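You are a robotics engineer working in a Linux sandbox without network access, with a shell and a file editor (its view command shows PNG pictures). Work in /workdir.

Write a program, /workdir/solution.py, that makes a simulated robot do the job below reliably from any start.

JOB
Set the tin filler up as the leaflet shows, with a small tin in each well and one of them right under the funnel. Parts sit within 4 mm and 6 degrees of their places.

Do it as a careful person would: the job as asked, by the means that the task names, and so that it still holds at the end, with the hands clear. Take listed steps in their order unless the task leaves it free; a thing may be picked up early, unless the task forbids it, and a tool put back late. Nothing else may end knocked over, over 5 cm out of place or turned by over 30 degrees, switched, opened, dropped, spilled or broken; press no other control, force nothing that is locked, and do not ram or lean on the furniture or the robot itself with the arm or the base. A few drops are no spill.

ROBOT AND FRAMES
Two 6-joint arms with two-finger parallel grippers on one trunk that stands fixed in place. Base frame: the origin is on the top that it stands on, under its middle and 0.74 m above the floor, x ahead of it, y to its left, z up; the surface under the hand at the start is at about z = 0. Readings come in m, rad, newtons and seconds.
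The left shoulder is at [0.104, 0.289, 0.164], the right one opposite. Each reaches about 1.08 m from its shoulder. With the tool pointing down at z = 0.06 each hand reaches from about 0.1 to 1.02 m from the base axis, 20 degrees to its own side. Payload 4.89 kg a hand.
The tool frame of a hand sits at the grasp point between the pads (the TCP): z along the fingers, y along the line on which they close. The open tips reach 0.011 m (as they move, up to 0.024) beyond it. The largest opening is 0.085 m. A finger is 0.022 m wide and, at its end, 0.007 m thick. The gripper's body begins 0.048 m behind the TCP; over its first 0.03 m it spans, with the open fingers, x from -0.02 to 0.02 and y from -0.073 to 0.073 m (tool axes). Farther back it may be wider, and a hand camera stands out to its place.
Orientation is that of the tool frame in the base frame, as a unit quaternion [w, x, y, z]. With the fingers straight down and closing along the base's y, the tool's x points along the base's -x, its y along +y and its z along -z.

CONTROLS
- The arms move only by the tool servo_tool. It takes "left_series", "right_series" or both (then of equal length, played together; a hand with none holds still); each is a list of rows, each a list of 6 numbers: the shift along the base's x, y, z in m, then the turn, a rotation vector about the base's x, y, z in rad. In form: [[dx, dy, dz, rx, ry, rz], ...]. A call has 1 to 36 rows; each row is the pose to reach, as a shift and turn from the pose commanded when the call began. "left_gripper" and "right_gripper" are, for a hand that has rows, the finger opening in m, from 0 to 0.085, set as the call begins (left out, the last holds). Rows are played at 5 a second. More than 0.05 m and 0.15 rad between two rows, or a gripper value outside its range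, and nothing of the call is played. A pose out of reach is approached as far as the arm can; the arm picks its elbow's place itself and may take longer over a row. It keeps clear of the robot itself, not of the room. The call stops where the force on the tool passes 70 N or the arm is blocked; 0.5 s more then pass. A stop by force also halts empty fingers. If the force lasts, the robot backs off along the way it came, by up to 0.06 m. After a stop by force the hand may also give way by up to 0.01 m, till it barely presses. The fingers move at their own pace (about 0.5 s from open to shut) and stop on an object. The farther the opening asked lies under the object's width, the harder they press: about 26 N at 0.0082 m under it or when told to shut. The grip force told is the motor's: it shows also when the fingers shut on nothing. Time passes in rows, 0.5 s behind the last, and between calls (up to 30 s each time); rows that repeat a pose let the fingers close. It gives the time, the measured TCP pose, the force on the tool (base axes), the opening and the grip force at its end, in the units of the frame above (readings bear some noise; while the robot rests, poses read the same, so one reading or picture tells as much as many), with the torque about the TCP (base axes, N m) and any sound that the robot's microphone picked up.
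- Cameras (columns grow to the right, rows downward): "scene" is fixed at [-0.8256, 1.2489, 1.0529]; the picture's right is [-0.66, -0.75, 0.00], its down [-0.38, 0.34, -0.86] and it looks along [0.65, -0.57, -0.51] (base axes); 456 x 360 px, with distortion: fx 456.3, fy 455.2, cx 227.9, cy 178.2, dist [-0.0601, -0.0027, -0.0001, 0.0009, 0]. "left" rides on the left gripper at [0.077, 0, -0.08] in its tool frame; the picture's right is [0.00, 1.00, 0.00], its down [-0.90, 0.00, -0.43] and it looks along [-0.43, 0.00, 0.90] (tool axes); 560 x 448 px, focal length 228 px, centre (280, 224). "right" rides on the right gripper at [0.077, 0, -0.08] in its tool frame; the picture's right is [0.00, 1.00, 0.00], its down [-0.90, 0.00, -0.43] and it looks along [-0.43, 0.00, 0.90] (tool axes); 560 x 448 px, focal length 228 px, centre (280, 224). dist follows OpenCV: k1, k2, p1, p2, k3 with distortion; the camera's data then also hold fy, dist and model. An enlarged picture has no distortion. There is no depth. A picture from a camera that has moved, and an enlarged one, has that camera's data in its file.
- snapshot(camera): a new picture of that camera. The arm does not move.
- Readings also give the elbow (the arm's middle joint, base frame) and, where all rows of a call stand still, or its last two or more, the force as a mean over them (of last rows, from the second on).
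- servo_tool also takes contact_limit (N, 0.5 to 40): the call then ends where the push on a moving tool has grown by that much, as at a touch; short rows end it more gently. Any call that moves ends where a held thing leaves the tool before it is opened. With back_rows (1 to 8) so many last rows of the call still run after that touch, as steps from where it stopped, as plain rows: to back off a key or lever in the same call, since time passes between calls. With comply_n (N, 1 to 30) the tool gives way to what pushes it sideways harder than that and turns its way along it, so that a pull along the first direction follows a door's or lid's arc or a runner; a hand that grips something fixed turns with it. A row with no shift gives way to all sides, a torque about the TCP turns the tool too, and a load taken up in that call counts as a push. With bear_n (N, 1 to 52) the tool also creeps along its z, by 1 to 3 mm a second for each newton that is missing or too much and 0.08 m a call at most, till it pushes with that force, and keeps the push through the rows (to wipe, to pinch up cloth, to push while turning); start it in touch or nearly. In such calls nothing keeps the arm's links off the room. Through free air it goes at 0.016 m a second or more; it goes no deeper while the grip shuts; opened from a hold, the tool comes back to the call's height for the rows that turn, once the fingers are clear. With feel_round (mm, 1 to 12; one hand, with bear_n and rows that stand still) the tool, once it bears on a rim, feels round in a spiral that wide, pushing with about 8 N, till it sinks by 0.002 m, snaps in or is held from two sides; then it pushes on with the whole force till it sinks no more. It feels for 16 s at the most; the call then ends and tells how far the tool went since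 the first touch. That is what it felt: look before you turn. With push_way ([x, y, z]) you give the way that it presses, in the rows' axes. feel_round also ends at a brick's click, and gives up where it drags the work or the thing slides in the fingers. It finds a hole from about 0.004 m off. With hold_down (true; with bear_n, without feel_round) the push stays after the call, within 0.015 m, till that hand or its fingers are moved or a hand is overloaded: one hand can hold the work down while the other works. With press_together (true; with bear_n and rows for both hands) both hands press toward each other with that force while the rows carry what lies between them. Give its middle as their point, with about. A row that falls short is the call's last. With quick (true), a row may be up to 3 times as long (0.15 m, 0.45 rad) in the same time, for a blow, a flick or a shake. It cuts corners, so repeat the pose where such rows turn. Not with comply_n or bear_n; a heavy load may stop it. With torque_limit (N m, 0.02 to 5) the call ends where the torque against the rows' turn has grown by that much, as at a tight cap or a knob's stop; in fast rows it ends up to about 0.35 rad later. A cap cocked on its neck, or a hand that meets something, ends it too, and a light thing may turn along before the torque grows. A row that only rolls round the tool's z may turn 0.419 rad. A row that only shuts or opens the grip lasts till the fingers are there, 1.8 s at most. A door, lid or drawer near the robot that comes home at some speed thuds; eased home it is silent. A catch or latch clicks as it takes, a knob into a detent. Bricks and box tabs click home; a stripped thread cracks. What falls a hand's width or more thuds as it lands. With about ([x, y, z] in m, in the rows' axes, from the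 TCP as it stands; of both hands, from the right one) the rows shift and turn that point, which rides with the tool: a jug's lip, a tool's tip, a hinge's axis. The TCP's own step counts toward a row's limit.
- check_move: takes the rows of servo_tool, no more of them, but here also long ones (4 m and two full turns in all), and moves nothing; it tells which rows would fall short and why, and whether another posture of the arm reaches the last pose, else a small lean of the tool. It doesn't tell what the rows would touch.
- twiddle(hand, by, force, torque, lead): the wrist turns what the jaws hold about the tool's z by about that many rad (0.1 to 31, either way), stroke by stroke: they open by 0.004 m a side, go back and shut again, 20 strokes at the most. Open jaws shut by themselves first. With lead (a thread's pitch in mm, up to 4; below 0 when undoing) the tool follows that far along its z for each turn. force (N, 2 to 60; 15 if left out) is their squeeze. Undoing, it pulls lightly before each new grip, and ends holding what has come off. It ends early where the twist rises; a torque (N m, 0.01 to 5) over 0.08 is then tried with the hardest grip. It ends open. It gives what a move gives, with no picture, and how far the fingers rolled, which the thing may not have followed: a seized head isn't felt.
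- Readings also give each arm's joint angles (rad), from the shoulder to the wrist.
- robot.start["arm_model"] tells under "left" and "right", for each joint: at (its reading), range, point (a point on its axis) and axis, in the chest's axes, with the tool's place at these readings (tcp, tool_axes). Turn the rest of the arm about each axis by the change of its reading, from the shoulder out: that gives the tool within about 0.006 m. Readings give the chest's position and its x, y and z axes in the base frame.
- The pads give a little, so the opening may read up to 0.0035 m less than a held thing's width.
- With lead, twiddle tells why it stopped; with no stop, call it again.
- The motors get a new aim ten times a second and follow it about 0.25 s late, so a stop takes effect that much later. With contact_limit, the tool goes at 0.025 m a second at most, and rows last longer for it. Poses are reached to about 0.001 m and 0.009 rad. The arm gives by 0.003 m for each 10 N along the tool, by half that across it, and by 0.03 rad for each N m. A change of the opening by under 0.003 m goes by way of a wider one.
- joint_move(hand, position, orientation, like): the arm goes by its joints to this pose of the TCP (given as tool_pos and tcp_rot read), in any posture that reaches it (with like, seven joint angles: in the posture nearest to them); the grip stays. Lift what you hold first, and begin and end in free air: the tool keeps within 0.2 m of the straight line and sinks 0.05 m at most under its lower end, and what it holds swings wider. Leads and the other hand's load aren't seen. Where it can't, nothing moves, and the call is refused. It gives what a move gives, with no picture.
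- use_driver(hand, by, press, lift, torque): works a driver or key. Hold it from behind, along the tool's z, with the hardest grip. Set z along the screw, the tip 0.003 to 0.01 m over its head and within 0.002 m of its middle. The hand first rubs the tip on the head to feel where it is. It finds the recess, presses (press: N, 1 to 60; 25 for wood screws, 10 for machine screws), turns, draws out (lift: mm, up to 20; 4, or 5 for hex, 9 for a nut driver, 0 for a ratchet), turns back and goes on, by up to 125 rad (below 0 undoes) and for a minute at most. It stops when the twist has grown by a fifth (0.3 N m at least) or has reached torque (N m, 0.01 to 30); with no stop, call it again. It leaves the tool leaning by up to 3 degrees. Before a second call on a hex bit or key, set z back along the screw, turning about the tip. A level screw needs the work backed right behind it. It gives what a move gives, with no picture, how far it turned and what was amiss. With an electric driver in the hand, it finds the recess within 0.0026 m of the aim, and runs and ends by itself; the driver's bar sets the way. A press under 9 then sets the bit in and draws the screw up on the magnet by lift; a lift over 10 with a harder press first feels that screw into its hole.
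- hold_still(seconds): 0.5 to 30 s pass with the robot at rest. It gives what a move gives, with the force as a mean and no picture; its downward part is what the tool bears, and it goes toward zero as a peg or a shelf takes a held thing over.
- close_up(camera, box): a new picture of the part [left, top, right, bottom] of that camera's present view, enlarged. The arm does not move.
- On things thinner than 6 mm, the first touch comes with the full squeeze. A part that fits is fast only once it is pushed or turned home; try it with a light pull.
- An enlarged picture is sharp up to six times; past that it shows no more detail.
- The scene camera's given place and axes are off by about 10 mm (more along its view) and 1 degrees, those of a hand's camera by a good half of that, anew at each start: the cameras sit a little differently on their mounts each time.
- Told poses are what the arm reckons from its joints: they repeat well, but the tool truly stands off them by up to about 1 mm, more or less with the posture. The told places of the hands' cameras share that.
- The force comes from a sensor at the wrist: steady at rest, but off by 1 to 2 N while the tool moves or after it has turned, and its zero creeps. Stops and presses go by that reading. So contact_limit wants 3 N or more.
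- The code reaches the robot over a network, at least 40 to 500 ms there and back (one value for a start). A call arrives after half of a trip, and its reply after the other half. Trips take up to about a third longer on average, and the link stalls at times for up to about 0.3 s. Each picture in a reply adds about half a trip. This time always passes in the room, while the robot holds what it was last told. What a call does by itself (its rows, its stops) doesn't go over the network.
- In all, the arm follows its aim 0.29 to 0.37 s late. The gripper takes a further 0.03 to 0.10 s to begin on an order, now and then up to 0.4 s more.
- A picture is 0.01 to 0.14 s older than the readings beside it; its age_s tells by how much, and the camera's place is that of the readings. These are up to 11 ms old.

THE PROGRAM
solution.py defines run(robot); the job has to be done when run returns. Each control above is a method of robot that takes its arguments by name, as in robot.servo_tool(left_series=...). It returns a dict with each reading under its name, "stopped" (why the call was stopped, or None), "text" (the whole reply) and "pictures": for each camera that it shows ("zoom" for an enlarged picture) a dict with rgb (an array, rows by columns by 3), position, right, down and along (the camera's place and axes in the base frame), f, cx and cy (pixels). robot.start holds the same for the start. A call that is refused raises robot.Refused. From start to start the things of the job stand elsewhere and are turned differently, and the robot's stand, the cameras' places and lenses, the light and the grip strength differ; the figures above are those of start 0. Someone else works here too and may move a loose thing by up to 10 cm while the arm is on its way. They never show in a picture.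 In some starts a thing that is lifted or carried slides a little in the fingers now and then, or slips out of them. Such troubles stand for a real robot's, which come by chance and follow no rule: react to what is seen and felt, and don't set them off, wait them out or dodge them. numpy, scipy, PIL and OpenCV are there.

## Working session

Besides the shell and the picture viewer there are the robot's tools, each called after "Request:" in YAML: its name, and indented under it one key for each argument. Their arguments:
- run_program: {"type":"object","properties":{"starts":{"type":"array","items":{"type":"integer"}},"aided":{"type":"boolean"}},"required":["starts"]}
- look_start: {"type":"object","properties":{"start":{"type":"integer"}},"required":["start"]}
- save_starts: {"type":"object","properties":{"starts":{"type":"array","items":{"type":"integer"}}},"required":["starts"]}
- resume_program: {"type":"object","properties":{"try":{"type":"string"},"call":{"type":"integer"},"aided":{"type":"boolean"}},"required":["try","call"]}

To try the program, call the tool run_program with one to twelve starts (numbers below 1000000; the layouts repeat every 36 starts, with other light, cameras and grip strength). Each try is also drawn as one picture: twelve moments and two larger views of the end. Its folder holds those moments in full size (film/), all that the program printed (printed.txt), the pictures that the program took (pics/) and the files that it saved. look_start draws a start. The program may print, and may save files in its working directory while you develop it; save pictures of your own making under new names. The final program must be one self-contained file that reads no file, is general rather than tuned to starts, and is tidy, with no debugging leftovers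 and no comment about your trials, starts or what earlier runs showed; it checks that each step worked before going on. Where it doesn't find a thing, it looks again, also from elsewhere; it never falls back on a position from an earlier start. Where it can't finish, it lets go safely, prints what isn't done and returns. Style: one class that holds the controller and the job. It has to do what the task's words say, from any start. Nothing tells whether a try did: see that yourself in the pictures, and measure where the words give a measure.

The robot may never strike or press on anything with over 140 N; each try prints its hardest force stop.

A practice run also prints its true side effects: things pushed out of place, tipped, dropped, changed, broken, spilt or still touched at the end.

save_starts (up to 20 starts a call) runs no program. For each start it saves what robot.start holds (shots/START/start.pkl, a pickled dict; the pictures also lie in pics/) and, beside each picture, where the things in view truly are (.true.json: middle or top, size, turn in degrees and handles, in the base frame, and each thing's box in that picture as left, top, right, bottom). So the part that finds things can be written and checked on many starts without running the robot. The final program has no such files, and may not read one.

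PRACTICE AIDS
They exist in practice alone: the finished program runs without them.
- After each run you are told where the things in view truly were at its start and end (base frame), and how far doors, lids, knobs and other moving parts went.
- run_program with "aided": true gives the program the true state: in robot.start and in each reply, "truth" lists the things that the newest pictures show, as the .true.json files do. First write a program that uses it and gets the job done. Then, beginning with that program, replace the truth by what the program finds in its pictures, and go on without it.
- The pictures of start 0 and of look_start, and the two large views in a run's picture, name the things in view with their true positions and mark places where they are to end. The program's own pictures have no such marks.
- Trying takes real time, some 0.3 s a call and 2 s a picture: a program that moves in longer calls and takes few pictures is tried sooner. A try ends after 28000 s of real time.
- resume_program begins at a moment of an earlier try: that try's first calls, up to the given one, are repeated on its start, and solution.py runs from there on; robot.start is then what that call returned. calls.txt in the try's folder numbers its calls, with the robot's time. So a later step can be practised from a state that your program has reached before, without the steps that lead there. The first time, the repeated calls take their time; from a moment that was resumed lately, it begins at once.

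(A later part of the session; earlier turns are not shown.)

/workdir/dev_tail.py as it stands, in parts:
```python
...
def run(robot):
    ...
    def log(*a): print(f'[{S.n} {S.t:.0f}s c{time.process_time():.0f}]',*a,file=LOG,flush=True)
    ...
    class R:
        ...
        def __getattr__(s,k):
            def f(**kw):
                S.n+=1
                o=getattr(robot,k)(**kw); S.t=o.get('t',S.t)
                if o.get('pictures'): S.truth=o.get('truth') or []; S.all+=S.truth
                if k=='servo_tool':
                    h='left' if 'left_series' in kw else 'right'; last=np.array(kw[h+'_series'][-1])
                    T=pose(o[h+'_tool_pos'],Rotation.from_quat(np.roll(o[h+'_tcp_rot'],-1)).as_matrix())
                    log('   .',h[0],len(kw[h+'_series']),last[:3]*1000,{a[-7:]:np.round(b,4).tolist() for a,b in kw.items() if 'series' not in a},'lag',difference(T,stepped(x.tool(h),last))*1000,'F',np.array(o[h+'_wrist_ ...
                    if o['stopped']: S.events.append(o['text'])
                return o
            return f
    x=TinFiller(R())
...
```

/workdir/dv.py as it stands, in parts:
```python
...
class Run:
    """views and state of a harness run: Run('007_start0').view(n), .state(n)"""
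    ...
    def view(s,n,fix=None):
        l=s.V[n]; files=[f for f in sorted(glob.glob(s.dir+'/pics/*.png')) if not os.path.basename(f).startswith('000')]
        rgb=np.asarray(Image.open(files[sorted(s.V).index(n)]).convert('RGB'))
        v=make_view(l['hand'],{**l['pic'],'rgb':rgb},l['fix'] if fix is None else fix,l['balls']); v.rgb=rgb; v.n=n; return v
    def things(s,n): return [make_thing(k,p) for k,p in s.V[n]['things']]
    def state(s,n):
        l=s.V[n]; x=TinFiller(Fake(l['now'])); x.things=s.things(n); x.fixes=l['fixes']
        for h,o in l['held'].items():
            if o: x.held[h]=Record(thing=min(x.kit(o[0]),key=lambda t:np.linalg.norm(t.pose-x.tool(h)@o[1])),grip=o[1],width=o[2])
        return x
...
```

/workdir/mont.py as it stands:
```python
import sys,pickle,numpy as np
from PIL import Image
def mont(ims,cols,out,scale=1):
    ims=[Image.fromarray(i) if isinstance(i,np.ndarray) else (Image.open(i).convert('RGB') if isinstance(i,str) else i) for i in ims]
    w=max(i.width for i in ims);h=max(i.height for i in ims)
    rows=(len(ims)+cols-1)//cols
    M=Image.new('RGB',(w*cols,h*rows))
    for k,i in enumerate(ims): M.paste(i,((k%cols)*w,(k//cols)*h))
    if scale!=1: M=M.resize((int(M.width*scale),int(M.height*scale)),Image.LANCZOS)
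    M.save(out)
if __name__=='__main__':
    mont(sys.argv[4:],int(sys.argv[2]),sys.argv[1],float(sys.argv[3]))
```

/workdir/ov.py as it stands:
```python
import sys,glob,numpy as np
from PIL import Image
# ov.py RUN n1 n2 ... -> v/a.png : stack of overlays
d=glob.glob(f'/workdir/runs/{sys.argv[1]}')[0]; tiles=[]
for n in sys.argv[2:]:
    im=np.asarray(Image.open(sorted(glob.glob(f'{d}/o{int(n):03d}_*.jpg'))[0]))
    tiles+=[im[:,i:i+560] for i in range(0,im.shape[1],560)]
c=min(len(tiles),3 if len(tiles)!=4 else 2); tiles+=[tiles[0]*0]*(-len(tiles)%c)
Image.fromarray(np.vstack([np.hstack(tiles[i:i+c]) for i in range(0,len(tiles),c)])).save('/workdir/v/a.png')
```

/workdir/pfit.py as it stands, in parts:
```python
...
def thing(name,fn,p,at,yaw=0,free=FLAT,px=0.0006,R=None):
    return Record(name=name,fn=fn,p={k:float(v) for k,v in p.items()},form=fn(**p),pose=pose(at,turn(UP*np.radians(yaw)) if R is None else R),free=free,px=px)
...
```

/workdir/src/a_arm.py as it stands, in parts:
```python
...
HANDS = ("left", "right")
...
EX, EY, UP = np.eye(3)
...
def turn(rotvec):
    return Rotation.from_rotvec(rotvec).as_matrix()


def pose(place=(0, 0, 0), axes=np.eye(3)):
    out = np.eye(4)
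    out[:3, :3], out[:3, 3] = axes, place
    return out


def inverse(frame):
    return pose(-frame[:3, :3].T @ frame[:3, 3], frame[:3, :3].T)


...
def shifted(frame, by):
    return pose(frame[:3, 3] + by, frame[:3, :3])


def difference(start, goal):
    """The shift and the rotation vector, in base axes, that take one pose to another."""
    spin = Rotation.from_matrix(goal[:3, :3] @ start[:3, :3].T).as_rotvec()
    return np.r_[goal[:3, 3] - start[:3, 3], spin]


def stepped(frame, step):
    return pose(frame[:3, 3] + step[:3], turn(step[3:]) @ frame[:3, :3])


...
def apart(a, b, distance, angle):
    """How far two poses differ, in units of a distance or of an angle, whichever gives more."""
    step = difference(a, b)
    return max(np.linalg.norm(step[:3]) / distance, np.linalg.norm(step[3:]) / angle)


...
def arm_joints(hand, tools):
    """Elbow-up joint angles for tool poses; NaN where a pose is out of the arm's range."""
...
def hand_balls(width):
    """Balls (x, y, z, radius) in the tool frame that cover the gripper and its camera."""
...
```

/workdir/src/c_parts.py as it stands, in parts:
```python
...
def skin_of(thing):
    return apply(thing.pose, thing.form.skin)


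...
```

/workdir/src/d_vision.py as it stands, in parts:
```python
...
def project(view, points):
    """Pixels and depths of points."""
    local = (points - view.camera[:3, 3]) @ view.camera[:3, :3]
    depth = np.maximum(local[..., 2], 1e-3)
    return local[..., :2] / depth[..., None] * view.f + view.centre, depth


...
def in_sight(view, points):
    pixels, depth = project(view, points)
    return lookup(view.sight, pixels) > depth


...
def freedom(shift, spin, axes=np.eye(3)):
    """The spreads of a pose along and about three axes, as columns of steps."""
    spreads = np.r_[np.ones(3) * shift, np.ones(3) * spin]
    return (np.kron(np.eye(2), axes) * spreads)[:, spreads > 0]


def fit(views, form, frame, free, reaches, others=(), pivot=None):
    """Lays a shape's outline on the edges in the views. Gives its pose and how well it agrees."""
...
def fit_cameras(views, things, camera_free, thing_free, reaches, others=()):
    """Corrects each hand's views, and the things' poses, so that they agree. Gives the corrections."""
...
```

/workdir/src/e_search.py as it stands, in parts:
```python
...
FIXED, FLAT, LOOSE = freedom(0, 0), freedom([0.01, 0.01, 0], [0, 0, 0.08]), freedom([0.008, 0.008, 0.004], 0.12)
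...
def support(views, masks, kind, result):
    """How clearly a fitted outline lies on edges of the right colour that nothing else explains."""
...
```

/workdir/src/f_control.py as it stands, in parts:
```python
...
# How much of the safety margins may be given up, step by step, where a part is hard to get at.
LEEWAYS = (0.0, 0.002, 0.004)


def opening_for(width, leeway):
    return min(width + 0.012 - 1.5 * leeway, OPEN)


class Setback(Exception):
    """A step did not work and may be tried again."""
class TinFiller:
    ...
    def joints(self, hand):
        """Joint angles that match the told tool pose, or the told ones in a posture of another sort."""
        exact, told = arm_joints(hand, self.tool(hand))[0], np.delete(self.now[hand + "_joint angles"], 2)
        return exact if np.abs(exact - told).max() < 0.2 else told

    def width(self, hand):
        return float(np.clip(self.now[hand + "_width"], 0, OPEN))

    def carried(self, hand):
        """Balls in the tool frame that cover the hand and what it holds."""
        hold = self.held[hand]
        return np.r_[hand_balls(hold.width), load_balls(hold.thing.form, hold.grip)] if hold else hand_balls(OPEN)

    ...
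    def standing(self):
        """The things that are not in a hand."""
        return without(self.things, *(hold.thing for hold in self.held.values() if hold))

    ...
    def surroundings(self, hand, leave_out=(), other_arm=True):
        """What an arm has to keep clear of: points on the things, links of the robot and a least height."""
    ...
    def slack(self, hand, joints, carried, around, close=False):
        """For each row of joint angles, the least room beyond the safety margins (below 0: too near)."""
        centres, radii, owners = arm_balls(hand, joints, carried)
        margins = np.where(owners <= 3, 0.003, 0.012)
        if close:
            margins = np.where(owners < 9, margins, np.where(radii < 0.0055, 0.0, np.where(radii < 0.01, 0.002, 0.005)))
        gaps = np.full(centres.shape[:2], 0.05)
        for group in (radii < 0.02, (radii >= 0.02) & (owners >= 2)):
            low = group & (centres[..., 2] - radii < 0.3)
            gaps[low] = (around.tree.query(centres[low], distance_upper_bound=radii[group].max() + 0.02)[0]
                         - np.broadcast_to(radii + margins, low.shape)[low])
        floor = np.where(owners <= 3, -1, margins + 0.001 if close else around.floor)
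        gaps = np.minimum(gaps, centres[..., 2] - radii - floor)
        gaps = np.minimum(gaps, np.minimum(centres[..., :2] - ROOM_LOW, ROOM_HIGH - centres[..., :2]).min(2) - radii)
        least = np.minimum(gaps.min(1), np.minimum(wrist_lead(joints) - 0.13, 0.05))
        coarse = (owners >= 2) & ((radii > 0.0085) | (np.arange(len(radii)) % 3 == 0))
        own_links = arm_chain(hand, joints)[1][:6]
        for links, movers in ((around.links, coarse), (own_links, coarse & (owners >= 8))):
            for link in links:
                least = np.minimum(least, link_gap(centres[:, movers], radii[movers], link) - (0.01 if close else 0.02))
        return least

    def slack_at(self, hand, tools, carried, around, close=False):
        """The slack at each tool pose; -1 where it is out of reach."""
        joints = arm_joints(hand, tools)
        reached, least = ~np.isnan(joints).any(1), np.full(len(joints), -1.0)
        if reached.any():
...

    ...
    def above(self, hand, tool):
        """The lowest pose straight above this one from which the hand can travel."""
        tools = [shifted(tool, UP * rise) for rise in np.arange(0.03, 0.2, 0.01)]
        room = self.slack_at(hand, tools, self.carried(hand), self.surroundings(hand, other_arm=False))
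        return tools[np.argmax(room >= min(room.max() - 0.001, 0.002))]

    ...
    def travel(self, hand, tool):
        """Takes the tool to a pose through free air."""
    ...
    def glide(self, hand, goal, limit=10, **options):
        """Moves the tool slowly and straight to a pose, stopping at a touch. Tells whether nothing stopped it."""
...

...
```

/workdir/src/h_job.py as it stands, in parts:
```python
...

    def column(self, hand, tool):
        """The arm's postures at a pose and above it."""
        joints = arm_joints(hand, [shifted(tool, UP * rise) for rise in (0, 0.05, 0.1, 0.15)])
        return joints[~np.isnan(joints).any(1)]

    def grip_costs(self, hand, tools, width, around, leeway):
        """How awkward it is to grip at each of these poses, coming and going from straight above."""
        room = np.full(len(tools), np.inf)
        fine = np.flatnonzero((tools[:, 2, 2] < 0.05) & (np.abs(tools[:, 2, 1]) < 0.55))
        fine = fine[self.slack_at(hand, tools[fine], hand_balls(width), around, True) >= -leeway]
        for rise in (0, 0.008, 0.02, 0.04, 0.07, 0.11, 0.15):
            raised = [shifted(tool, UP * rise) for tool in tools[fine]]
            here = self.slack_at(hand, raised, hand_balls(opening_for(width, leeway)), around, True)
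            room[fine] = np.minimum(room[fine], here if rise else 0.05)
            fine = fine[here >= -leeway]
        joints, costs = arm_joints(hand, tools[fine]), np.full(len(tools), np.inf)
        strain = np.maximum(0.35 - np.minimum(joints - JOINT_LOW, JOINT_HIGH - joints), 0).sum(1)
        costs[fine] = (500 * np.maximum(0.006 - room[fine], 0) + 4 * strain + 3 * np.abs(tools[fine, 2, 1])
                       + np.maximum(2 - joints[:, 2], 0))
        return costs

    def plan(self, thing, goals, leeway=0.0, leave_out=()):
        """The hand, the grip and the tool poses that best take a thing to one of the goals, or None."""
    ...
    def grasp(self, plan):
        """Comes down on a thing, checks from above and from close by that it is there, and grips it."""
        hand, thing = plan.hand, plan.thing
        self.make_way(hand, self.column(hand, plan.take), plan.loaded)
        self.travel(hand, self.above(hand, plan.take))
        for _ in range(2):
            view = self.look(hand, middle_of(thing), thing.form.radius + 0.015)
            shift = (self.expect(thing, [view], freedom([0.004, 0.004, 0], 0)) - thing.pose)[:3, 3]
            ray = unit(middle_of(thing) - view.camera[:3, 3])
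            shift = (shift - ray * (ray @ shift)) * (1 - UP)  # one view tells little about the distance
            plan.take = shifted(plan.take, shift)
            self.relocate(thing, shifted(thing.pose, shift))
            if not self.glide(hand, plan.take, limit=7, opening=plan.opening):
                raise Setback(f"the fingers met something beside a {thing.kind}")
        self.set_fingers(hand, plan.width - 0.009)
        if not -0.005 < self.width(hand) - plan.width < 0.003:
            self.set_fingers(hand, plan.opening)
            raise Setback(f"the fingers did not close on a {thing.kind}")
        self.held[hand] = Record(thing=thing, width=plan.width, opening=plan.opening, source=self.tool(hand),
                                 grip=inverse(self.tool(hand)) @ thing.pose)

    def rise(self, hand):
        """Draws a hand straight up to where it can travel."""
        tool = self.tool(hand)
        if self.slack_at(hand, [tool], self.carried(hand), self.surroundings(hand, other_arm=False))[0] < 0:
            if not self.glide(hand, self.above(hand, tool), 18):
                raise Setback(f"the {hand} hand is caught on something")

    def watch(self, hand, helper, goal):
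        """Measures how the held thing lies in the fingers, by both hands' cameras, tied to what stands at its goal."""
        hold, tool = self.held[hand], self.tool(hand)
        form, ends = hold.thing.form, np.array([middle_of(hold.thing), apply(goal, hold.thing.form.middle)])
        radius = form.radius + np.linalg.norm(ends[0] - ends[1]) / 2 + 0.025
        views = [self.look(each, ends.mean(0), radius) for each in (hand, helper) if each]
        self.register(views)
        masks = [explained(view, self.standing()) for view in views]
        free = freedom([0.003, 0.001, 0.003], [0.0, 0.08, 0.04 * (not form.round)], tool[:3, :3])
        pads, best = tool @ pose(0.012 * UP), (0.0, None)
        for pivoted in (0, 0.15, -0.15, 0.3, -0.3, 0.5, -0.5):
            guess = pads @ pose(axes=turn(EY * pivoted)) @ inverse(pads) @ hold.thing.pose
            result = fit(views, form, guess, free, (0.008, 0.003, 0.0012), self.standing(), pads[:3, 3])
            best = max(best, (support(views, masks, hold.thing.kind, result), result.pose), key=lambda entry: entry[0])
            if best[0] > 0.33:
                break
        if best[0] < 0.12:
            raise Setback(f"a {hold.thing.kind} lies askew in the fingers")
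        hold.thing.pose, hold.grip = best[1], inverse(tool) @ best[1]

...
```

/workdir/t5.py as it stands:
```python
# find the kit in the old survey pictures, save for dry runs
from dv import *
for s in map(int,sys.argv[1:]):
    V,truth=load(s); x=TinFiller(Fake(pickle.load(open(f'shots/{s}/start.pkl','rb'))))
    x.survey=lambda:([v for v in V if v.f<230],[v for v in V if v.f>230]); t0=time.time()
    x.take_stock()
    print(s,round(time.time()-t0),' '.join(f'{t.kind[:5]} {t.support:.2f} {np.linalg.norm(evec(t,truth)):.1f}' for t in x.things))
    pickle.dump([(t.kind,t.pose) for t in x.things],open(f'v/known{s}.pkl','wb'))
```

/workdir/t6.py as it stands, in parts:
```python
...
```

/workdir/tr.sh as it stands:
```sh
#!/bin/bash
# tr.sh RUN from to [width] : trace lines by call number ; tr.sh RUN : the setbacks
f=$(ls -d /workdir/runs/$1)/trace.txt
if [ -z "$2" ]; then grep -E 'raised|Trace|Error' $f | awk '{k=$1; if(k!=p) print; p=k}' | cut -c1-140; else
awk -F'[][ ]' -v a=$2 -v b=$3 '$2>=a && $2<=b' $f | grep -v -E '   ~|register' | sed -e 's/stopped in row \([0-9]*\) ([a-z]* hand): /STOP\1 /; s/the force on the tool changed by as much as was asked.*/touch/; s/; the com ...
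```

```bash
cd /workdir && ./tr.sh 009_start0 175 179; ./tr.sh 009_start0 240 243; grep -B1 'grasp raised' runs/009_start0/trace.txt | grep lag | cut -c1-150; ./tr.sh 009_start10 232 237;  grep -B1 'grasp raised' runs/009_start10/trace.txt | grep lag | cut -c1-150; python3 ov.py 009_start0 239 241; cp v/a.png v/b.png; ls runs/009_start10 | grep -E 'o2[23]'
```

```text
[176 362s] . l 23 [-32.3 112.6 -2.2] {G0.085} lag [-0.3 0.4 0.2 6. 3. -0.6] F [3.2 1.8 -2.4] w85.3 g0.0 
[177 364s] . l 10 [-6.4 31.7 2.4] {G0.085} lag [-2.5 16.8 1.1 -90.5 -317.7 -485.3] F [4.4 3.5 -1.7] w85.3 g0.1 
[177 364s] travel raised Setback('the left arm fell short: None')
[178 369s] . l 22 [42.8 -27.6 6. ] {G0.085} lag [-0.1 -0.1 -0.5 1.5 3.2 1.7] F [-1.4 -2.3 -0.6] w85.3 g0.1 
[179 372s] . l 13 [31.9 -32.7 -4.6] {G0.085} lag [-0.3 0.5 0.3 0.8 4. -4.6] F [-2.6 -2.9 -0.3] w85.3 g0.1 
[240 494s] . l 9 [-3.4 -32.3 -17.6] {G0.085} lag [0.4 -0.7 0.1 -0.4 1.5 4.4] F [-1.5 -0.8 0.9] w85.3 g0.0 
[241 494s] fit plunger [241] sup 0.30 share 0.87 moved [-0.3 -0.2 0. ] err[-0.8 0.6 0.2] T123.4/123
[242 499s] . l 24 [0. -0.1 -119.9] {L7, G0.0356} lag [-1. 0.3 -31.8 -0.1 0. 0.1] F [1.2 -1.1 0.1] w35.9 g0.1 STOP20 touch
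[242 499s] grasp raised Setback('the fingers met something beside a plunger')
[242 499s] do_step raised Setback('the fingers met something beside a plunger')
[243 503s] . l 19 [0. 0. 90.] {L18} lag [0.7 -0.4 -0.1 2. 0.1 1.2] F [0.1 1. -0.3] w35.9 g0.0 
[243 503s] review
[242 499s c139]    . l 24 [   0.    -0.1 -119.9] {'t_limit': 7, 'gripper': 0.0356} lag [ -1.    0.3 -31.8  -0.1   0.    0.1] F [ 1.2 -1.1  0.1] w35.9 
[260 544s c150]    . l 24 [  -0.    -0.1 -119.9] {'t_limit': 7, 'gripper': 0.0356} lag [ -0.5   0.  -31.2  -0.4   1.   -0.1] F [ 0.2 -0.8  0.4] w35.9 
[308 664s c172]    . r 24 [  -0.2   -0.3 -119.7] {'t_limit': 7, 'gripper': 0.0356} lag [ -0.4  -0.4 -31.4   3.3   5.1   1.2] F [ 0.4 -1.2  1.8] w35.9 
[324 714s c182]    . l 24 [   0.     0.7 -119.9] {'t_limit': 7, 'gripper': 0.0356} lag [ -0.8   1.  -31.6   0.3   1.5   2.8] F [ 1.1 -0.7  0.9] w35.7 
[343 770s c194]    . r 24 [  -0.7    0.5 -119.9] {'t_limit': 7, 'gripper': 0.0356} lag [ -0.5   0.3 -29.3  -1.    0.9   1.7] F [-1.4  0.6  1.5] w35.9 
[358 816s c205]    . r 25 [  -0.2    0.6 -120.1] {'t_limit': 7, 'gripper': 0.0356} lag [  0.4   0.2 -30.3  -1.4   2.1  -0.3] F [ 0.8 -0.4  0.9] w35.9 
[377 870s c216]    . r 24 [  -1.     0.9 -120. ] {'t_limit': 7, 'gripper': 0.0356} lag [ -0.6  -0.1 -29.5  -3.7   3.2  -0.5] F [0.1 0.6 0.5] w35.9 g1.
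[392 917s c227]    . r 24 [   0.1    0.2 -119.9] {'t_limit': 7, 'gripper': 0.0356} lag [ -0.3   0.1 -32.3   0.4   2.4   0.4] F [-0.3  0.   0.7] w35.7 
[408 965s c235]    . l 24 [   0.1    0.5 -119.9] {'t_limit': 7, 'gripper': 0.0356} lag [ -1.    0.9 -31.4   1.3   1.3   0.5] F [ 0.  -0.3  1. ] w35.7 
[427 1016s c245]    . r 25 [  -0.1    0.1 -120. ] {'t_limit': 7, 'gripper': 0.0356} lag [  0.2   0.3 -31.6  -1.7   5.5   1.2] F [-0.3  0.4  0.6] w35.7
[232 550s] refit funnel [230, 232] sup 0.42 share 1.85 moved [-0.5 -0. -0.6] err[1.1 -0.2 -0.5] T74.9/75
[232 550s] plan funnel 1 0.0 [] none
[232 550s] plan funnel 1 0.0 [] none
[232 550s] plan funnel 15 0.0 [] none
[232 550s] plan funnel 1 0.002 [] none
[232 550s] plan funnel 1 0.002 [] none
[232 550s] plan funnel 15 0.002 [] none
[232 550s] plan funnel 1 0.004 [] right 6.74 0.056 take [361.8 184.1 48.3] [6.2 1.4 -7.8] put [399.3 51.5 142.9] [7.1 -0.1 -7.1]
[232 550s] grasp
[233 558s] . l 12 [-102.7 39.5 407.5] {G0.085} lag [0.5 -0.1 0.2 3.7 4.3 -1.5] F [-0.4 2.1 -0.6] w84.0 g0.0 
[234 561s] . r 10 [-43.7 284.8 -140.9] {G0.085} lag [-0.1 0.1 0.1 -0.6 -0.8 1.9] F [-0.8 -0.3 0.8] w85.3 g0.1 
[235 561s] fit funnel [235] sup 0.50 share 1.00 moved [-1.7 1.1 0. ] err[-0.6 0.9 -0.5] T74.9/75
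[236 566s] . r 25 [-1.7 1.2 -120. ] {L7, G0.062} lag [-0.2 0.1 -62.2 1.7 1.6 -0.3] F [-0.7 0.2 2.1] w62.9 g0.4 STOP15 touch
[236 566s] grasp raised Setback('the fingers met something beside a funnel')
[236 566s] do_step raised Setback('the fingers met something beside a funnel')
[237 569s] . r 13 [0. 0. 60.] {L18} lag [-0.3 0.8 0.3 -3.2 -4.8 -3.3] F [0.3 0. -0.2] w62.6 g0.1 
[237 569s] review
[236 566s c137]    . r 25 [  -1.7    1.2 -120. ] {'t_limit': 7, 'gripper': 0.062} lag [ -0.2   0.1 -62.2   1.7   1.6  -0.3] F [-0.7  0.2  2.1] w62.9 g
[251 612s c148]    . r 25 [  -1.6    1.2 -120. ] {'t_limit': 7, 'gripper': 0.065} lag [ -0.4   0.6 -60.7   1.2   9.5  -0.2] F [-0.2  0.3  1.8] w65.6 g
[266 658s c158]    . r 24 [  -1.5    1.3 -119.9] {'t_limit': 7, 'gripper': 0.062} lag [ -1.1   0.2 -61.8   2.2   3.4   2.1] F [-0.6  0.8  1.5] w62.9 g
[281 706s c170]    . r 25 [  -1.6    1.3 -120. ] {'t_limit': 7, 'gripper': 0.062} lag [ -0.6  -0.  -53.3   1.3   2.2  -2. ] F [-0.4  0.3  1.4] w62.6 g
[296 752s c180]    . r 25 [  -1.5    1.4 -120. ] {'t_limit': 7, 'gripper': 0.065} lag [ -1.    0.2 -60.7   3.3   3.6   3.9] F [-0.9 -0.1  2. ] w65.6 g
[311 798s c190]    . r 25 [  -1.6    1.  -120. ] {'t_limit': 7, 'gripper': 0.065} lag [ -0.8   0.5 -60.6   0.8   5.    0.1] F [-0.4  0.6  2.3] w66.0 g
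[329 851s c202]    . l 25 [  -0.5    0.9 -120.1] {'t_limit': 7, 'gripper': 0.065} lag [ -0.4   0.9 -60.6   3.2   4.7   1.2] F [-0.3 -0.4  1.8] w65.6 g
[347 904s c214]    . l 24 [  -0.4    0.3 -119.9] {'t_limit': 7, 'gripper': 0.065} lag [  0.3   0.6 -61.    1.8   4.4   2.5] F [-0.6  0.4  1. ] w65.3 g
o222_fit_bridge.jpg
o228_refit_bridge.jpg
o232_refit_funnel.jpg
o235_fit_funnel.jpg
```

View /workdir/v/b.png

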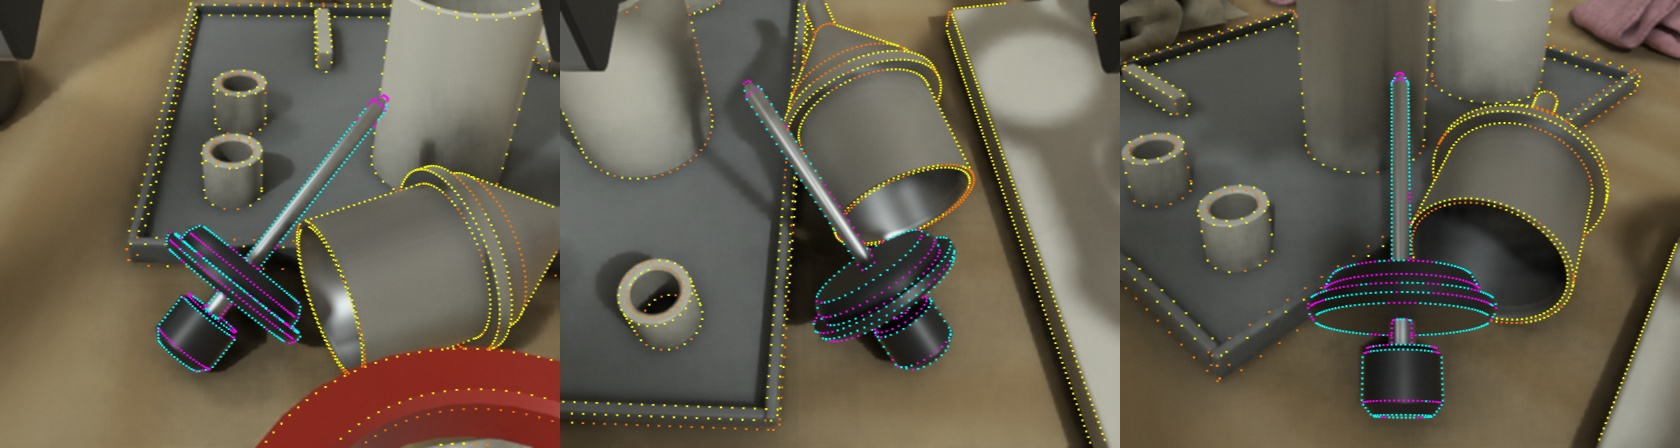

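```bash
cd /workdir && ./tr.sh 009_start15 253 258;  ./tr.sh 009_start26 283 300 170; grep -hE 'refit (funnel|plunger|post|bridge)' runs/009_start{7,8,26}/trace.txt | grep -E '\[[0-9]+, [0-9]+, [0-9]+\]' | cut -c17-140 | tail -n 14; python3 ov.py 009_start26 286 293
```

```text
[253 596s] . l 1 [0.2 -0.1 -0.1] {L7, G0.034} lag [0.2 -0.1 -0.1 -3.9 6.5 -7.1] F [0.1 0.4 0. ] w34.3 g0.0 
[254 598s] . l 3 [0. 0. 0.] {G0.013} lag [0.1 0.1 0. 0. 0. 0. ] F [0.3 0. -0.2] w21.9 g25.9 
[254 598s] carry
[255 602s] . l 15 [-0.1 0. 70.2] {L18} lag [-0.3 0.6 -0.1 4. -7.3 2.4] F [0.7 -0.1 -0.1] w11.1 g0.0 
[255 602s] lose raised Setback('a bridge slipped out of the fingers')
[255 602s] rise raised Setback('a bridge slipped out of the fingers')
[255 602s] carry raised Setback('a bridge slipped out of the fingers')
[255 602s] do_step raised Setback('a bridge slipped out of the fingers')
[256 603s] . l 7 [0.1 -0.5 30.2] {L18} lag [0.1 -0.5 30.3 -1.5 4.5 -0.1] F [-0.4 0.1 0.3] w12.7 g0.0 STOP1 the held thing left the tool
[256 603s] rise raised Setback('the left hand is caught on something')
[257 606s] . l 7 [0. 0. 30.] {L18} lag [0.4 0. -0.2 0. 0. 0. ] F [0.1 -0.1 -0.2] w12.7 g0.0 
[257 606s] find bridge
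[258 610s] . l 16 [-54.8 76.7 9.3] {G0.085} lag [0.5 -0.2 0.1 -2.8 3.3 2.2] F [-1.4 -1.5 -1.5] w85.3 g0.1 
[283 567s] . l 6 [67.7 -37.7 -28.9] {G0.085} lag [-0.4 -0.1 -0.1 -1.3 -3.3 -0.3] F [-2.1 -0.1 -0.1] w85.1 g0.0 
[284 567s] fit funnel [284] sup 0.52 share 1.00 moved [-0.4 -0.2 0. ] err[-0.4 0.2 -0.7] T0.2/0
[285 570s] . l 11 [-0.4 -0.2 -50. ] {L7, G0.068} lag [0.4 -0.4 -0.4 2.6 0.8 5.9] F [0.3 0.1 -0.1] w68.3 g0.1 
[286 570s] fit funnel [286] sup 0.50 share 1.00 moved [0.2 -0.1 0. ] err[-0.1 0.1 -0.7] T0.2/0
[287 572s] . l 1 [0.2 -0.1 -0.1] {L7, G0.068} lag [0.2 -0.1 -0.2 0.7 -0.1 3.1] F [-0.2 0.2 0. ] w68.3 g0.1 
[288 573s] . l 3 [0. 0. 0.] {G0.047} lag [0. 0. -0.2 0. -0. -8.2] F [-0.2 0. 2.2] w56.0 g41.0 
[288 573s] carry
[289 578s] . l 19 [-0.2 0.1 90.5] {L18} lag [-0.3 0.1 0.6 -1.6 0.2 2.4] F [-0.3 -0.2 -1.5] w55.7 g40.5 
[290 581s] . l 13 [-230.1 -52.3 11.9] {} lag [0.1 -0.3 0.5 3.9 2.2 4. ] F [-0.4 -0.2 -0.3] w55.7 g40.6 
[291 584s] . r 12 [70.9 162.3 -329.9] {G0.085} lag [0.6 0.4 -0.3 -1.1 4.2 -6.6] F [-3.4 6.7 6. ] w84.8 g0.1 
[293 584s] fit funnel [292, 293] sup 0.03 share 1.51 moved [3.6 -8.6 1.9] err[4.1 -8.6 29.6] T0.7/1
[293 584s] fit funnel [292, 293] sup 0.04 share 1.50 moved [3.1 -7.5 4.6] err[2.2 -3.9 32.6] T7.3/1
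[293 584s] fit funnel [292, 293] sup 0.07 share 1.65 moved [-1.7 4.1 -3.3] err[0.2 0.6 24.8] T10.2/1
[293 584s] fit funnel [292, 293] sup 0.03 share 1.64 moved [-2. 2.4 4.4] err[-4.3 9.6 33.1] T18.5/1
[293 584s] fit funnel [292, 293] sup 0.06 share 1.49 moved [1.4 -3.3 2.9] err[4.7 -10.3 31.9] T25.3/1
[293 584s] fit funnel [292, 293] sup 0.02 share 1.65 moved [1.4 1.3 -2.3] err[-2.7 12.8 28.4] T27.3/1
[293 584s] fit funnel [292, 293] sup 0.10 share 1.63 moved [1. -2.5 3.7] err[6.1 -13.9 34.8] T30.4/1
[293 584s] carry raised Setback('a funnel lies askew in the fingers')
[293 584s] do_step raised Setback('a funnel lies askew in the fingers')
[293 584s] put_back left
[294 589s] . l 6 [-0.1 0.2 29.7] {L18} lag [-0.2 0.1 -0.2 -2.9 -1.7 -3. ] F [0.1 -0.3 -1.5] w55.7 g40.8 
[295 592s] . l 12 [230.2 52. -41.4] {} lag [-0.1 0.4 -0.2 0.4 6.3 -4.5] F [0.2 0.1 -0.6] w55.7 g40.6 
[296 596s] . l 19 [0.2 -0.2 -91.3] {L4} lag [-0. -0. -29.5 1.6 -5.5 3.4] F [-0.1 0.1 0.5] w55.7 g40.8 STOP15 touch
[296 596s] let_go left
[297 597s] . l 3 [0. 0. 0.] {G0.067} lag [0. 0. 0.1 0. 0. 0. ] F [0. 0. 0.1] w66.9 g0.0 
[298 599s] . l 6 [0. 0. 29.9] {L18} lag [0.2 -0.1 0.1 0. 0. 0. ] F [0. 0. -0.3] w66.9 g0.2 
[298 599s] review
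[299 601s] . r 4 [-24.6 3.5 -58. ] {G0.085} lag [-0.3 0.5 0.3 -2.5 -1.7 -1.6] F [-3.9 6.8 5.8] w84.8 g0.1 
refit post [248, 250, 252] sup 0.45 share 2.45 moved [ 0.4  0.5 -0.2] err[ 0.1  0.2 -0.2] T0.4/0
refit post [248, 250, 252] sup 0.38 share 2.46 moved [-0.3  0.5 -0.1] err[-1.1  0.9 -0.1] T0.1/0
refit post [300, 302, 304] sup 0.37 share 1.50 moved [-0.5  0.  -0.3] err[-0.7  0.1 -0.3] T0.6/0
refit post [300, 302, 304] sup 0.30 share 1.50 moved [ 0.3 -0.1 -0.4] err[-0.8  0.6 -0.4] T0.3/0
refit bridge [300, 302, 304] sup 0.37 share 2.83 moved [ 0.5 -0.4  0.4] err[-0.5 -0.2  0.4] T0.3/0 Y81.8/82.0
refit funnel [306, 308, 310] sup 0.05 share 3.01 moved [-1.6 -0.4  2. ] err[-1.2  0.2 29.7] T0.6/0
refit post [322, 324, 326] sup 0.41 share 1.51 moved [ 0.2 -0.  -0.4] err[-0.3  0.1 -0.4] T0.2/0
refit post [322, 324, 326] sup 0.34 share 1.56 moved [ 0.5 -0.2 -0.3] err[-0.7  0.5 -0.3] T0.5/0
refit bridge [322, 324, 326] sup 0.38 share 2.82 moved [ 0.2 -0.   0.4] err[-0.6 -0.2  0.4] T0.3/0 Y81.8/82.0
refit post [378, 380, 382] sup 0.40 share 1.54 moved [-0.3 -0.2 -0.2] err[ 0.  -0.2 -0.2] T0.1/0
refit post [378, 380, 382] sup 0.27 share 1.30 moved [-0.7 -0.2 -0.4] err[-1.3  0.3 -0.4] T0.3/0
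refit bridge [378, 380, 382] sup 0.35 share 1.83 moved [-0.3 -0.1  0.3] err[-0.5 -0.5  0.3] T0.3/0 Y81.9/82.0
refit funnel [378, 380, 382] sup 0.26 share 1.76 moved [-0.3  0.1 -0.2] err[-0.7  0.4 -0.2] T0.3/0
refit plunger [378, 380, 382] sup 0.28 share 1.78 moved [-0.9  0.1 -0.4] err[-1.5  0.2 -0.4] T0.6/0
```

View /workdir/v/a.png

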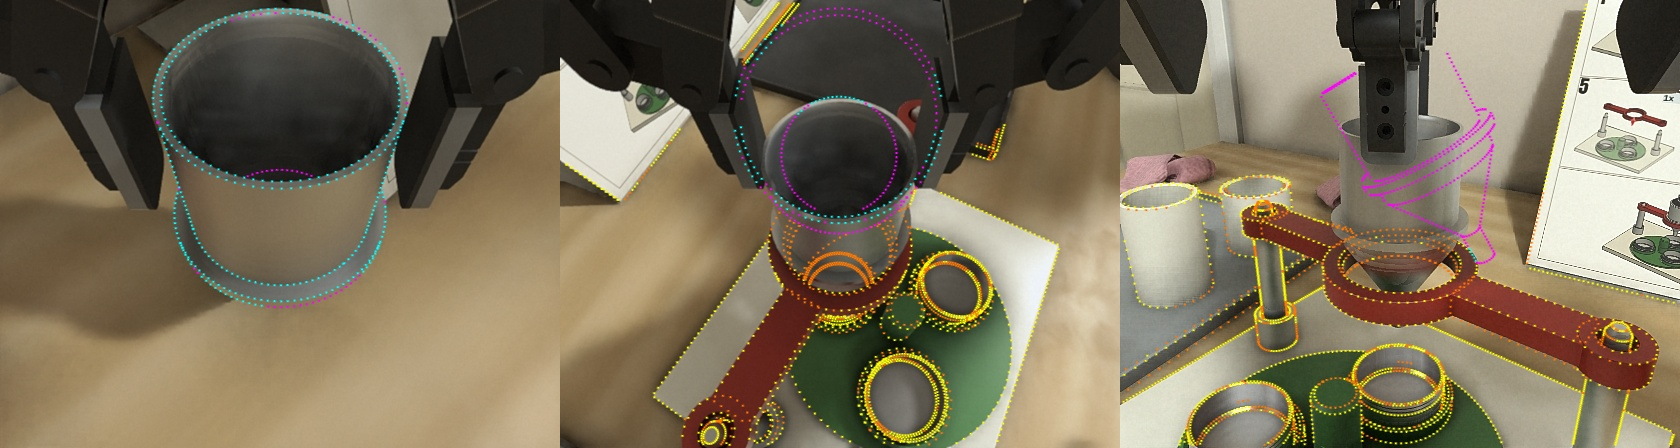

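```bash
cd /workdir && sed -n 175,179p runs/009_start0/calls.txt | cut -c1-300; ./tr.sh 009_start0 170 175; grep -h 'fell short' runs/009*/trace.txt | cut -c1-100; cat > t8.py <<'E'
from dv import *
R=Run('009_start0'); n=max(k for k in R.V if k<176); x=R.state(n); print(n,x.joints('left'),x.joints('right'))
n=min(k for k in R.V if k>177); y=R.state(n); print(n,y.joints('left'),y.joints('right'))
E
python3 t8.py
```

```text
175 356.0 s close_up
176 361.9 s servo_tool
177 363.9 s servo_tool
178 369.2 s servo_tool
179 372.5 s servo_tool
[170 346s] . l 11 [0. -0.1 50. ] {L18} lag [-0.2 0.1 0.1 4.2 5.2 1.4] F [-0.1 -0.7 -2.5] w26.9 g0.1 
[172 346s] refit post [171, 172] sup 0.45 share 1.58 moved [-0.1 -0.2 -0.1] err[-1.7 0.1 0.2] T0.1/0
[172 346s] do_step post
[172 346s] confirm post
[173 353s] . r 19 [-172.2 -265.2 365.9] {G0.085} lag [0.3 -0.1 -0.1 -3. -1.9 1.2] F [3.9 1. 0.1] w84.8 g0.1 
[174 356s] . l 11 [106. 244.4 24.3] {G0.085} lag [0.2 -0.4 0.3 9.3 0.8 0.7] F [-1.8 -2.7 0.2] w85.3 g0.1 
[177 364s c115] travel raised Setback('the left arm fell short: None')
175 [ 0.1186 -0.4012  2.3223  1.675   1.8804  2.2501] [ 0.4911 -0.552   1.3491  0.7981  1.5669 -0.01  ]
180 [-0.313  -0.2792  2.2125  1.5538  1.6897  2.8535] [ 0.4911 -0.5522  1.3495  0.7983  1.5669 -0.01  ]
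```

```bash
cd /workdir && python3 - <<'E'
p='src/h_job.py'; s=open(p).read()
a=s.index('    def column(self'); b=s.index('        joints, costs = arm_joints')
s=s[:a]+'''    def column(self, hand, tool):
        """The arm's postures at a pose and on the ways to and from it."""
        joints = arm_joints(hand, [shifted(start, UP * rise) for start in (tool, tool @ BACK) for rise in (0, 0.06, 0.12)])
        return joints[~np.isnan(joints).any(1)]

    def grip_costs(self, hand, tools, width, around, leeway):
        """How awkward each of these poses is: the open hand comes along its fingers, the loaded one from above."""
        room = np.full(len(tools), np.inf)
        fine = np.flatnonzero((tools[:, 2, 2] < 0.05) & (np.abs(tools[:, 2, 1]) < 0.55))
        stages = [(opening_for(width, leeway), back, 0) for back in (0, 0.2, 0.5, 1)]
        stages += [(opening_for(width, leeway), 1, rise) for rise in (0.02, 0.05, 0.08, 0.12)]
        stages += [(width, 0, rise) for rise in (0, 0.015, 0.04, 0.07, 0.11, 0.15)]
        for opening, back, rise in stages:
            moved = [shifted(tool @ pose(back * BACK[:3, 3]), UP * rise) for tool in tools[fine]]
            here = self.slack_at(hand, moved, hand_balls(opening), around, True)
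            room[fine] = np.minimum(room[fine], here if back or rise else 0.05)
            fine = fine[here >= -leeway]
'''+s[b:]
s=s.replace('''        """Comes down on a thing, checks from above and from close by that it is there, and grips it."""''','''        """Closes in on a thing, checking at each stage that it is still there, and grips it."""''')
s=s.replace('''        self.travel(hand, self.above(hand, plan.take))
        for _ in range(2):
''','''        self.travel(hand, self.above(hand, plan.take @ BACK))
        for stage in (BACK, pose(), pose()):
''').replace("self.glide(hand, plan.take, limit=7,","self.glide(hand, plan.take @ stage, limit=7,")
a=s.index('    def rise(self'); b=s.index('    def watch(')
s=s[:a]+'''    def rise(self, hand):
        """Draws a hand up to where it can travel; an empty one goes back along its fingers first."""
        tool, around = self.tool(hand), self.surroundings(hand, other_arm=False)
        if self.slack_at(hand, [tool], self.carried(hand), around)[0] < -0.004:
            here, behind = self.slack_at(hand, [tool, tool @ BACK], hand_balls(self.width(hand)), around, True)
            if not self.held[hand] and behind > min(here, 0) - 0.006:
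                self.glide(hand, tool @ BACK)
            if not self.glide(hand, self.above(hand, self.tool(hand)), 18):
                raise Setback(f"the {hand} hand is caught on something")

'''+s[b:]
a=s.index('        pads, best = tool @ pose(0.012'); b=s.index('        if best[0] < 0.12:')
s=s[:a]+'''        pads, best = tool @ pose(0.012 * UP), (0.0, None)
        slides = [0] + [-far * up for far in (0.008, 0.016, 0.024, 0.032, 0.04) for up in (UP, tool[:3, :3] @ hold.source[2, :3])]
        for pivoted, slide in itertools.product((0, 0.15, -0.15, 0.3, -0.3, 0.5, -0.5), slides):
            guess = pads @ pose(axes=turn(EY * pivoted)) @ inverse(pads) @ shifted(hold.thing.pose, slide)
            result = fit(views, form, guess, free, (0.008, 0.003, 0.0012), self.standing(), pads[:3, 3])
            best = max(best, (support(views, masks, hold.thing.kind, result), result.pose), key=lambda entry: entry[0])
            if best[0] > 0.27:
                break
'''+s[b:]
open(p,'w').write(s)
p='src/f_control.py'; s=open(p).read()
s=s.replace("LEEWAYS = (0.0, 0.002, 0.004)\n","LEEWAYS = (0.0, 0.002, 0.004)\nBACK = pose(-0.04 * UP)  # from a grip to where the open fingers are clear of the part\nSLIDE = 0.025  # room under a carried part, should it slide in the fingers\n")
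s=s.replace("""        for group in (radii < 0.02, (radii >= 0.02) & (owners >= 2)):
            low = group & (centres[..., 2] - radii < 0.3)
            gaps[low] = (around.tree.query(centres[low], distance_upper_bound=radii[group].max() + 0.02)[0]
                         - np.broadcast_to(radii + margins, low.shape)[low])
""","""        groups = [(radii < 0.02, 0), ((radii >= 0.02) & (owners >= 2), 0)]
        for group, sag in groups + [(radii < 0.01, SLIDE)] * bool(self.held[hand] and not close):
            low = group & (centres[..., 2] - radii < 0.3)
            nearest = around.tree.query(centres[low] - sag * UP, distance_upper_bound=radii[group].max() + 0.02)[0]
            gaps[low] = np.minimum(gaps[low], nearest - np.broadcast_to(radii + margins, low.shape)[low])
""")
s=s.replace("for rise in np.arange(0.03, 0.2, 0.01)]","for rise in np.arange(0.01, 0.22, 0.01)]")
s=s.replace("return tools[np.argmax(room >= min(room.max() - 0.001, 0.002))]","return tools[np.argmax(room >= min(room.max() - 0.001, 0.002))]")
open(p,'w').write(s)
p='dev_tail.py'; s=open(p).read()
s=s.replace("                    if o['stopped']: S.events.append(o['text'])","""                    if o['stopped']: S.events.append(o['text'])
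                    if 'contact_limit' not in kw and (o['stopped'] or apart(T,stepped(x.tool(h),last),0.015,0.08)>1): log('   ! SHORT',np.round(o[h+'_joint angles'],2).tolist(),o['text'][:400].replace('\\n',' | '))""")
open(p,'w').write(s)
E
export OMP_NUM_THREADS=1; (python3 t5.py 8 > p1.txt 2>&1; python3 t6.py 0 7 8 10 >> p1.txt 2>&1 ) & (python3 t6.py 11 20 21 24 26 > p2.txt 2>&1); wait; cat p1.txt p2.txt; python3 ov.py 009_start10 232 235
```

```text
8 51 base 0.51 1.2 leafl 0.46 26.3 grey  0.24 0.6 black 0.26 0.3 turnt 0.35 0.3 bridg 0.32 1.0 tin 0.30 0.2 tin 0.28 0.5 tin 0.22 6.7 funne 0.30 0.4 plung 0.30 1.6 post 0.28 1.2 post 0.27 0.2
0 19 turn:r0.4 tin:l0.4 tin:l0.3 tin:l1.1 post:l1.4/48,45 post:l1.0/44,45 brid:l1.4 plun:l8.7/33,90>SPARE0 funn:r2.1/36,60 plun:l0.5/45,45
7 24 turn:r1.1/30,30 tin:l1.2 tin:l0.7 tin:r1.0/45,45>SPARE0 tin:l1.5 post:r0.8 post:r0.8 brid:r1.5 funn:l0.4 plun:l0.6
8 18 turn:r0.8 tin:l0.8 tin:l0.4 tin:l1.2 post:l1.3/43,45 post:r1.0 brid:l1.9 funn:l0.3 plun:l2.3/47,45
10 27 turn:r0.7 tin:l0.4 tin:l1.1 tin:l0.5 post:r0.8/44,45 post:r1.3/45,45 brid:l0.4 funn:r6.9/51,30 plun:r2.1/31,60
11 18 turn:r0.6 tin:l0.3 tin:l1.0 tin:l0.8 post:l1.3/48,45 post:r1.2/45,45 brid:l3.2/11,15 funn:l3.4/3,75 plun:l6.5/33,75
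20 17 turn:r0.5 tin:l0.2 tin:l1.0 tin:r0.5 post:l1.3/46,45 post:l0.9/45,45 brid:l1.4 funn:l0.3 plun:l1.1/27,45
21 20 turn:r0.6 tin:l0.1 tin:l1.0 tin:l1.0 post:l1.3/45,45 post:r1.2/46,45 brid:l1.2 funn:l0.2 plun:r8.6/33,90
24 19 turn:r0.6 tin:l1.2 tin:l0.7 tin:l1.8 post:r0.8 post:r1.1 brid:l2.1 funn:l0.7/27,45 plun:l6.3/33,75
26 22 turn:r0.5 tin:r1.4/45,45>SPARE0 tin:r0.6 tin:l0.4 tin:l1.3 post:r1.0/44,45 post:r0.8 brid:l4.4! funn:l0.4 plun:l1.7/31,45
```

View /workdir/v/a.png

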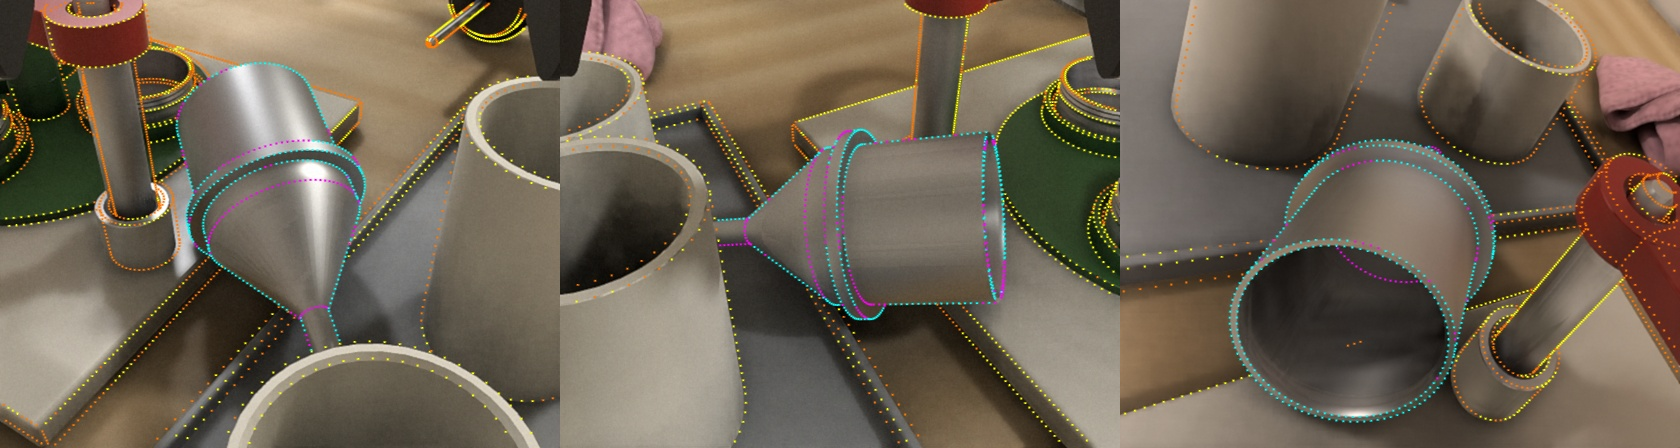

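```bash
cd /workdir && export OMP_NUM_THREADS=1; cat > t9.py <<'E'
from dv import *
import copy
def resid(R,ns,fx,anch):
    out={h:[] for h in HANDS}
    for n in ns:
        v=R.view(n,fx[R.V[n]['hand']]); oth=[t for t in R.things(n) if t.kind not in('base','grey tray')]
        pts=np.concatenate([skin_of(a) for a in anch]); pts=pts[in_sight(v,pts)]
        if len(pts)<1500: continue
        p0,d=project(v,pts); fit_cameras([v],anch,freedom(0.002,0.004),FIXED,(0.005,0.003,0.0012),oth); p1,_=project(v,pts)
        out[v.hand].append((np.linalg.norm(p1-p0,axis=1)*d/v.f).mean()*1000)
    return ' '.join(f'{h[0]} {np.mean(o):.2f}/{np.max(o):.2f}({len(o)})' for h,o in out.items() if o)
for s in sys.argv[1:]:
    R=Run(f'009_start{s}'); al=sorted(R.V); ns=[n for n in al if n<=44]; later=[n for n in al if 44<n<240 and not any(R.V[n]['held'].values())]
    th=R.things(later[0]); fx=R.V[later[0]]['fixes']; anch=[t for t in th if t.kind in('base','grey tray')]; test=later[1::3]
    print(s,'as run',resid(R,test,fx,anch),*[difference(np.eye(4),fx[h])*1000//1 for h in HANDS])
    for name,extra in (('again',[]),('+later',later[0::3])):
        V=[R.view(n,fx[R.V[n]['hand']]) for n in ns+extra]; a=copy.deepcopy(anch)
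        d=fit_cameras(V,a,freedom([0.004,0.004,0.01],0.008),FLAT,(0.004,0.003,0.003,0.002,0.002,0.0015,0.001)); f2={h:fx[h]@d[h] for h in HANDS}
        print('  ',name,resid(R,test,f2,a),*[difference(np.eye(4),f2[h])*1000//1 for h in HANDS],flush=True)
E
python3 t9.py 0 7 8 > p1.txt & python3 t9.py 10 15 26; wait; cat p1.txt
```

```text
10 as run l 0.57/0.90(8) r 2.14/2.65(4) [ -1.  -2.   5.   7. -14.   2.] [ 4. -1.  3. -7. -4.  5.]
   again l 0.57/0.93(8) r 2.17/2.67(4) [ -1.  -2.   5.   7. -14.   2.] [ 4. -1.  3. -7. -4.  5.]
   +later l 0.36/0.67(8) r 2.14/2.69(4) [ -1.  -1.   5.   8. -14.   1.] [ 4. -1.  3. -6. -4.  5.]
15 as run l 0.85/0.95(3) r 2.25/2.80(2) [ 3.  0.  6.  6.  5. -6.] [ -2.   0.   4. -10.   1.   0.]
   again l 0.86/0.96(3) r 2.22/2.75(2) [ 3.  0.  6.  6.  5. -6.] [ -2.   0.   4. -10.   1.   0.]
   +later l 0.40/0.52(3) r 1.73/2.24(2) [ 4.  0.  6.  6.  4. -6.] [ -2.   0.   4. -11.   1.   1.]
26 as run l 0.66/1.24(4) r 0.48/0.56(3) [ 0. -2. -3.  3. -5.  4.] [ 5. -4. 12. -8.  1. -1.]
   again l 0.66/1.24(4) r 0.48/0.55(3) [ 0. -2. -4.  3. -5.  4.] [ 5. -4. 12. -8.  2. -1.]
   +later l 0.69/1.33(4) r 0.42/0.50(3) [ 0. -2. -3.  3. -5.  4.] [ 4. -4. 12. -9.  3.  0.]Traceback (most recent call last):
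  File "/workdir/t9.py", line 15, in <module>
    print(s,'as run',resid(R,test,fx,anch),*[difference(np.eye(4),fx[h])*1000//1 for h in HANDS])
                     ~~~~~^^^^^^^^^^^^^^^^
  File "/workdir/t9.py", line 7, in resid
    pts=np.concatenate([skin_of(a) for a in anch]); pts=pts[in_sight(v,pts)]
ValueError: need at least one array to concatenate
```

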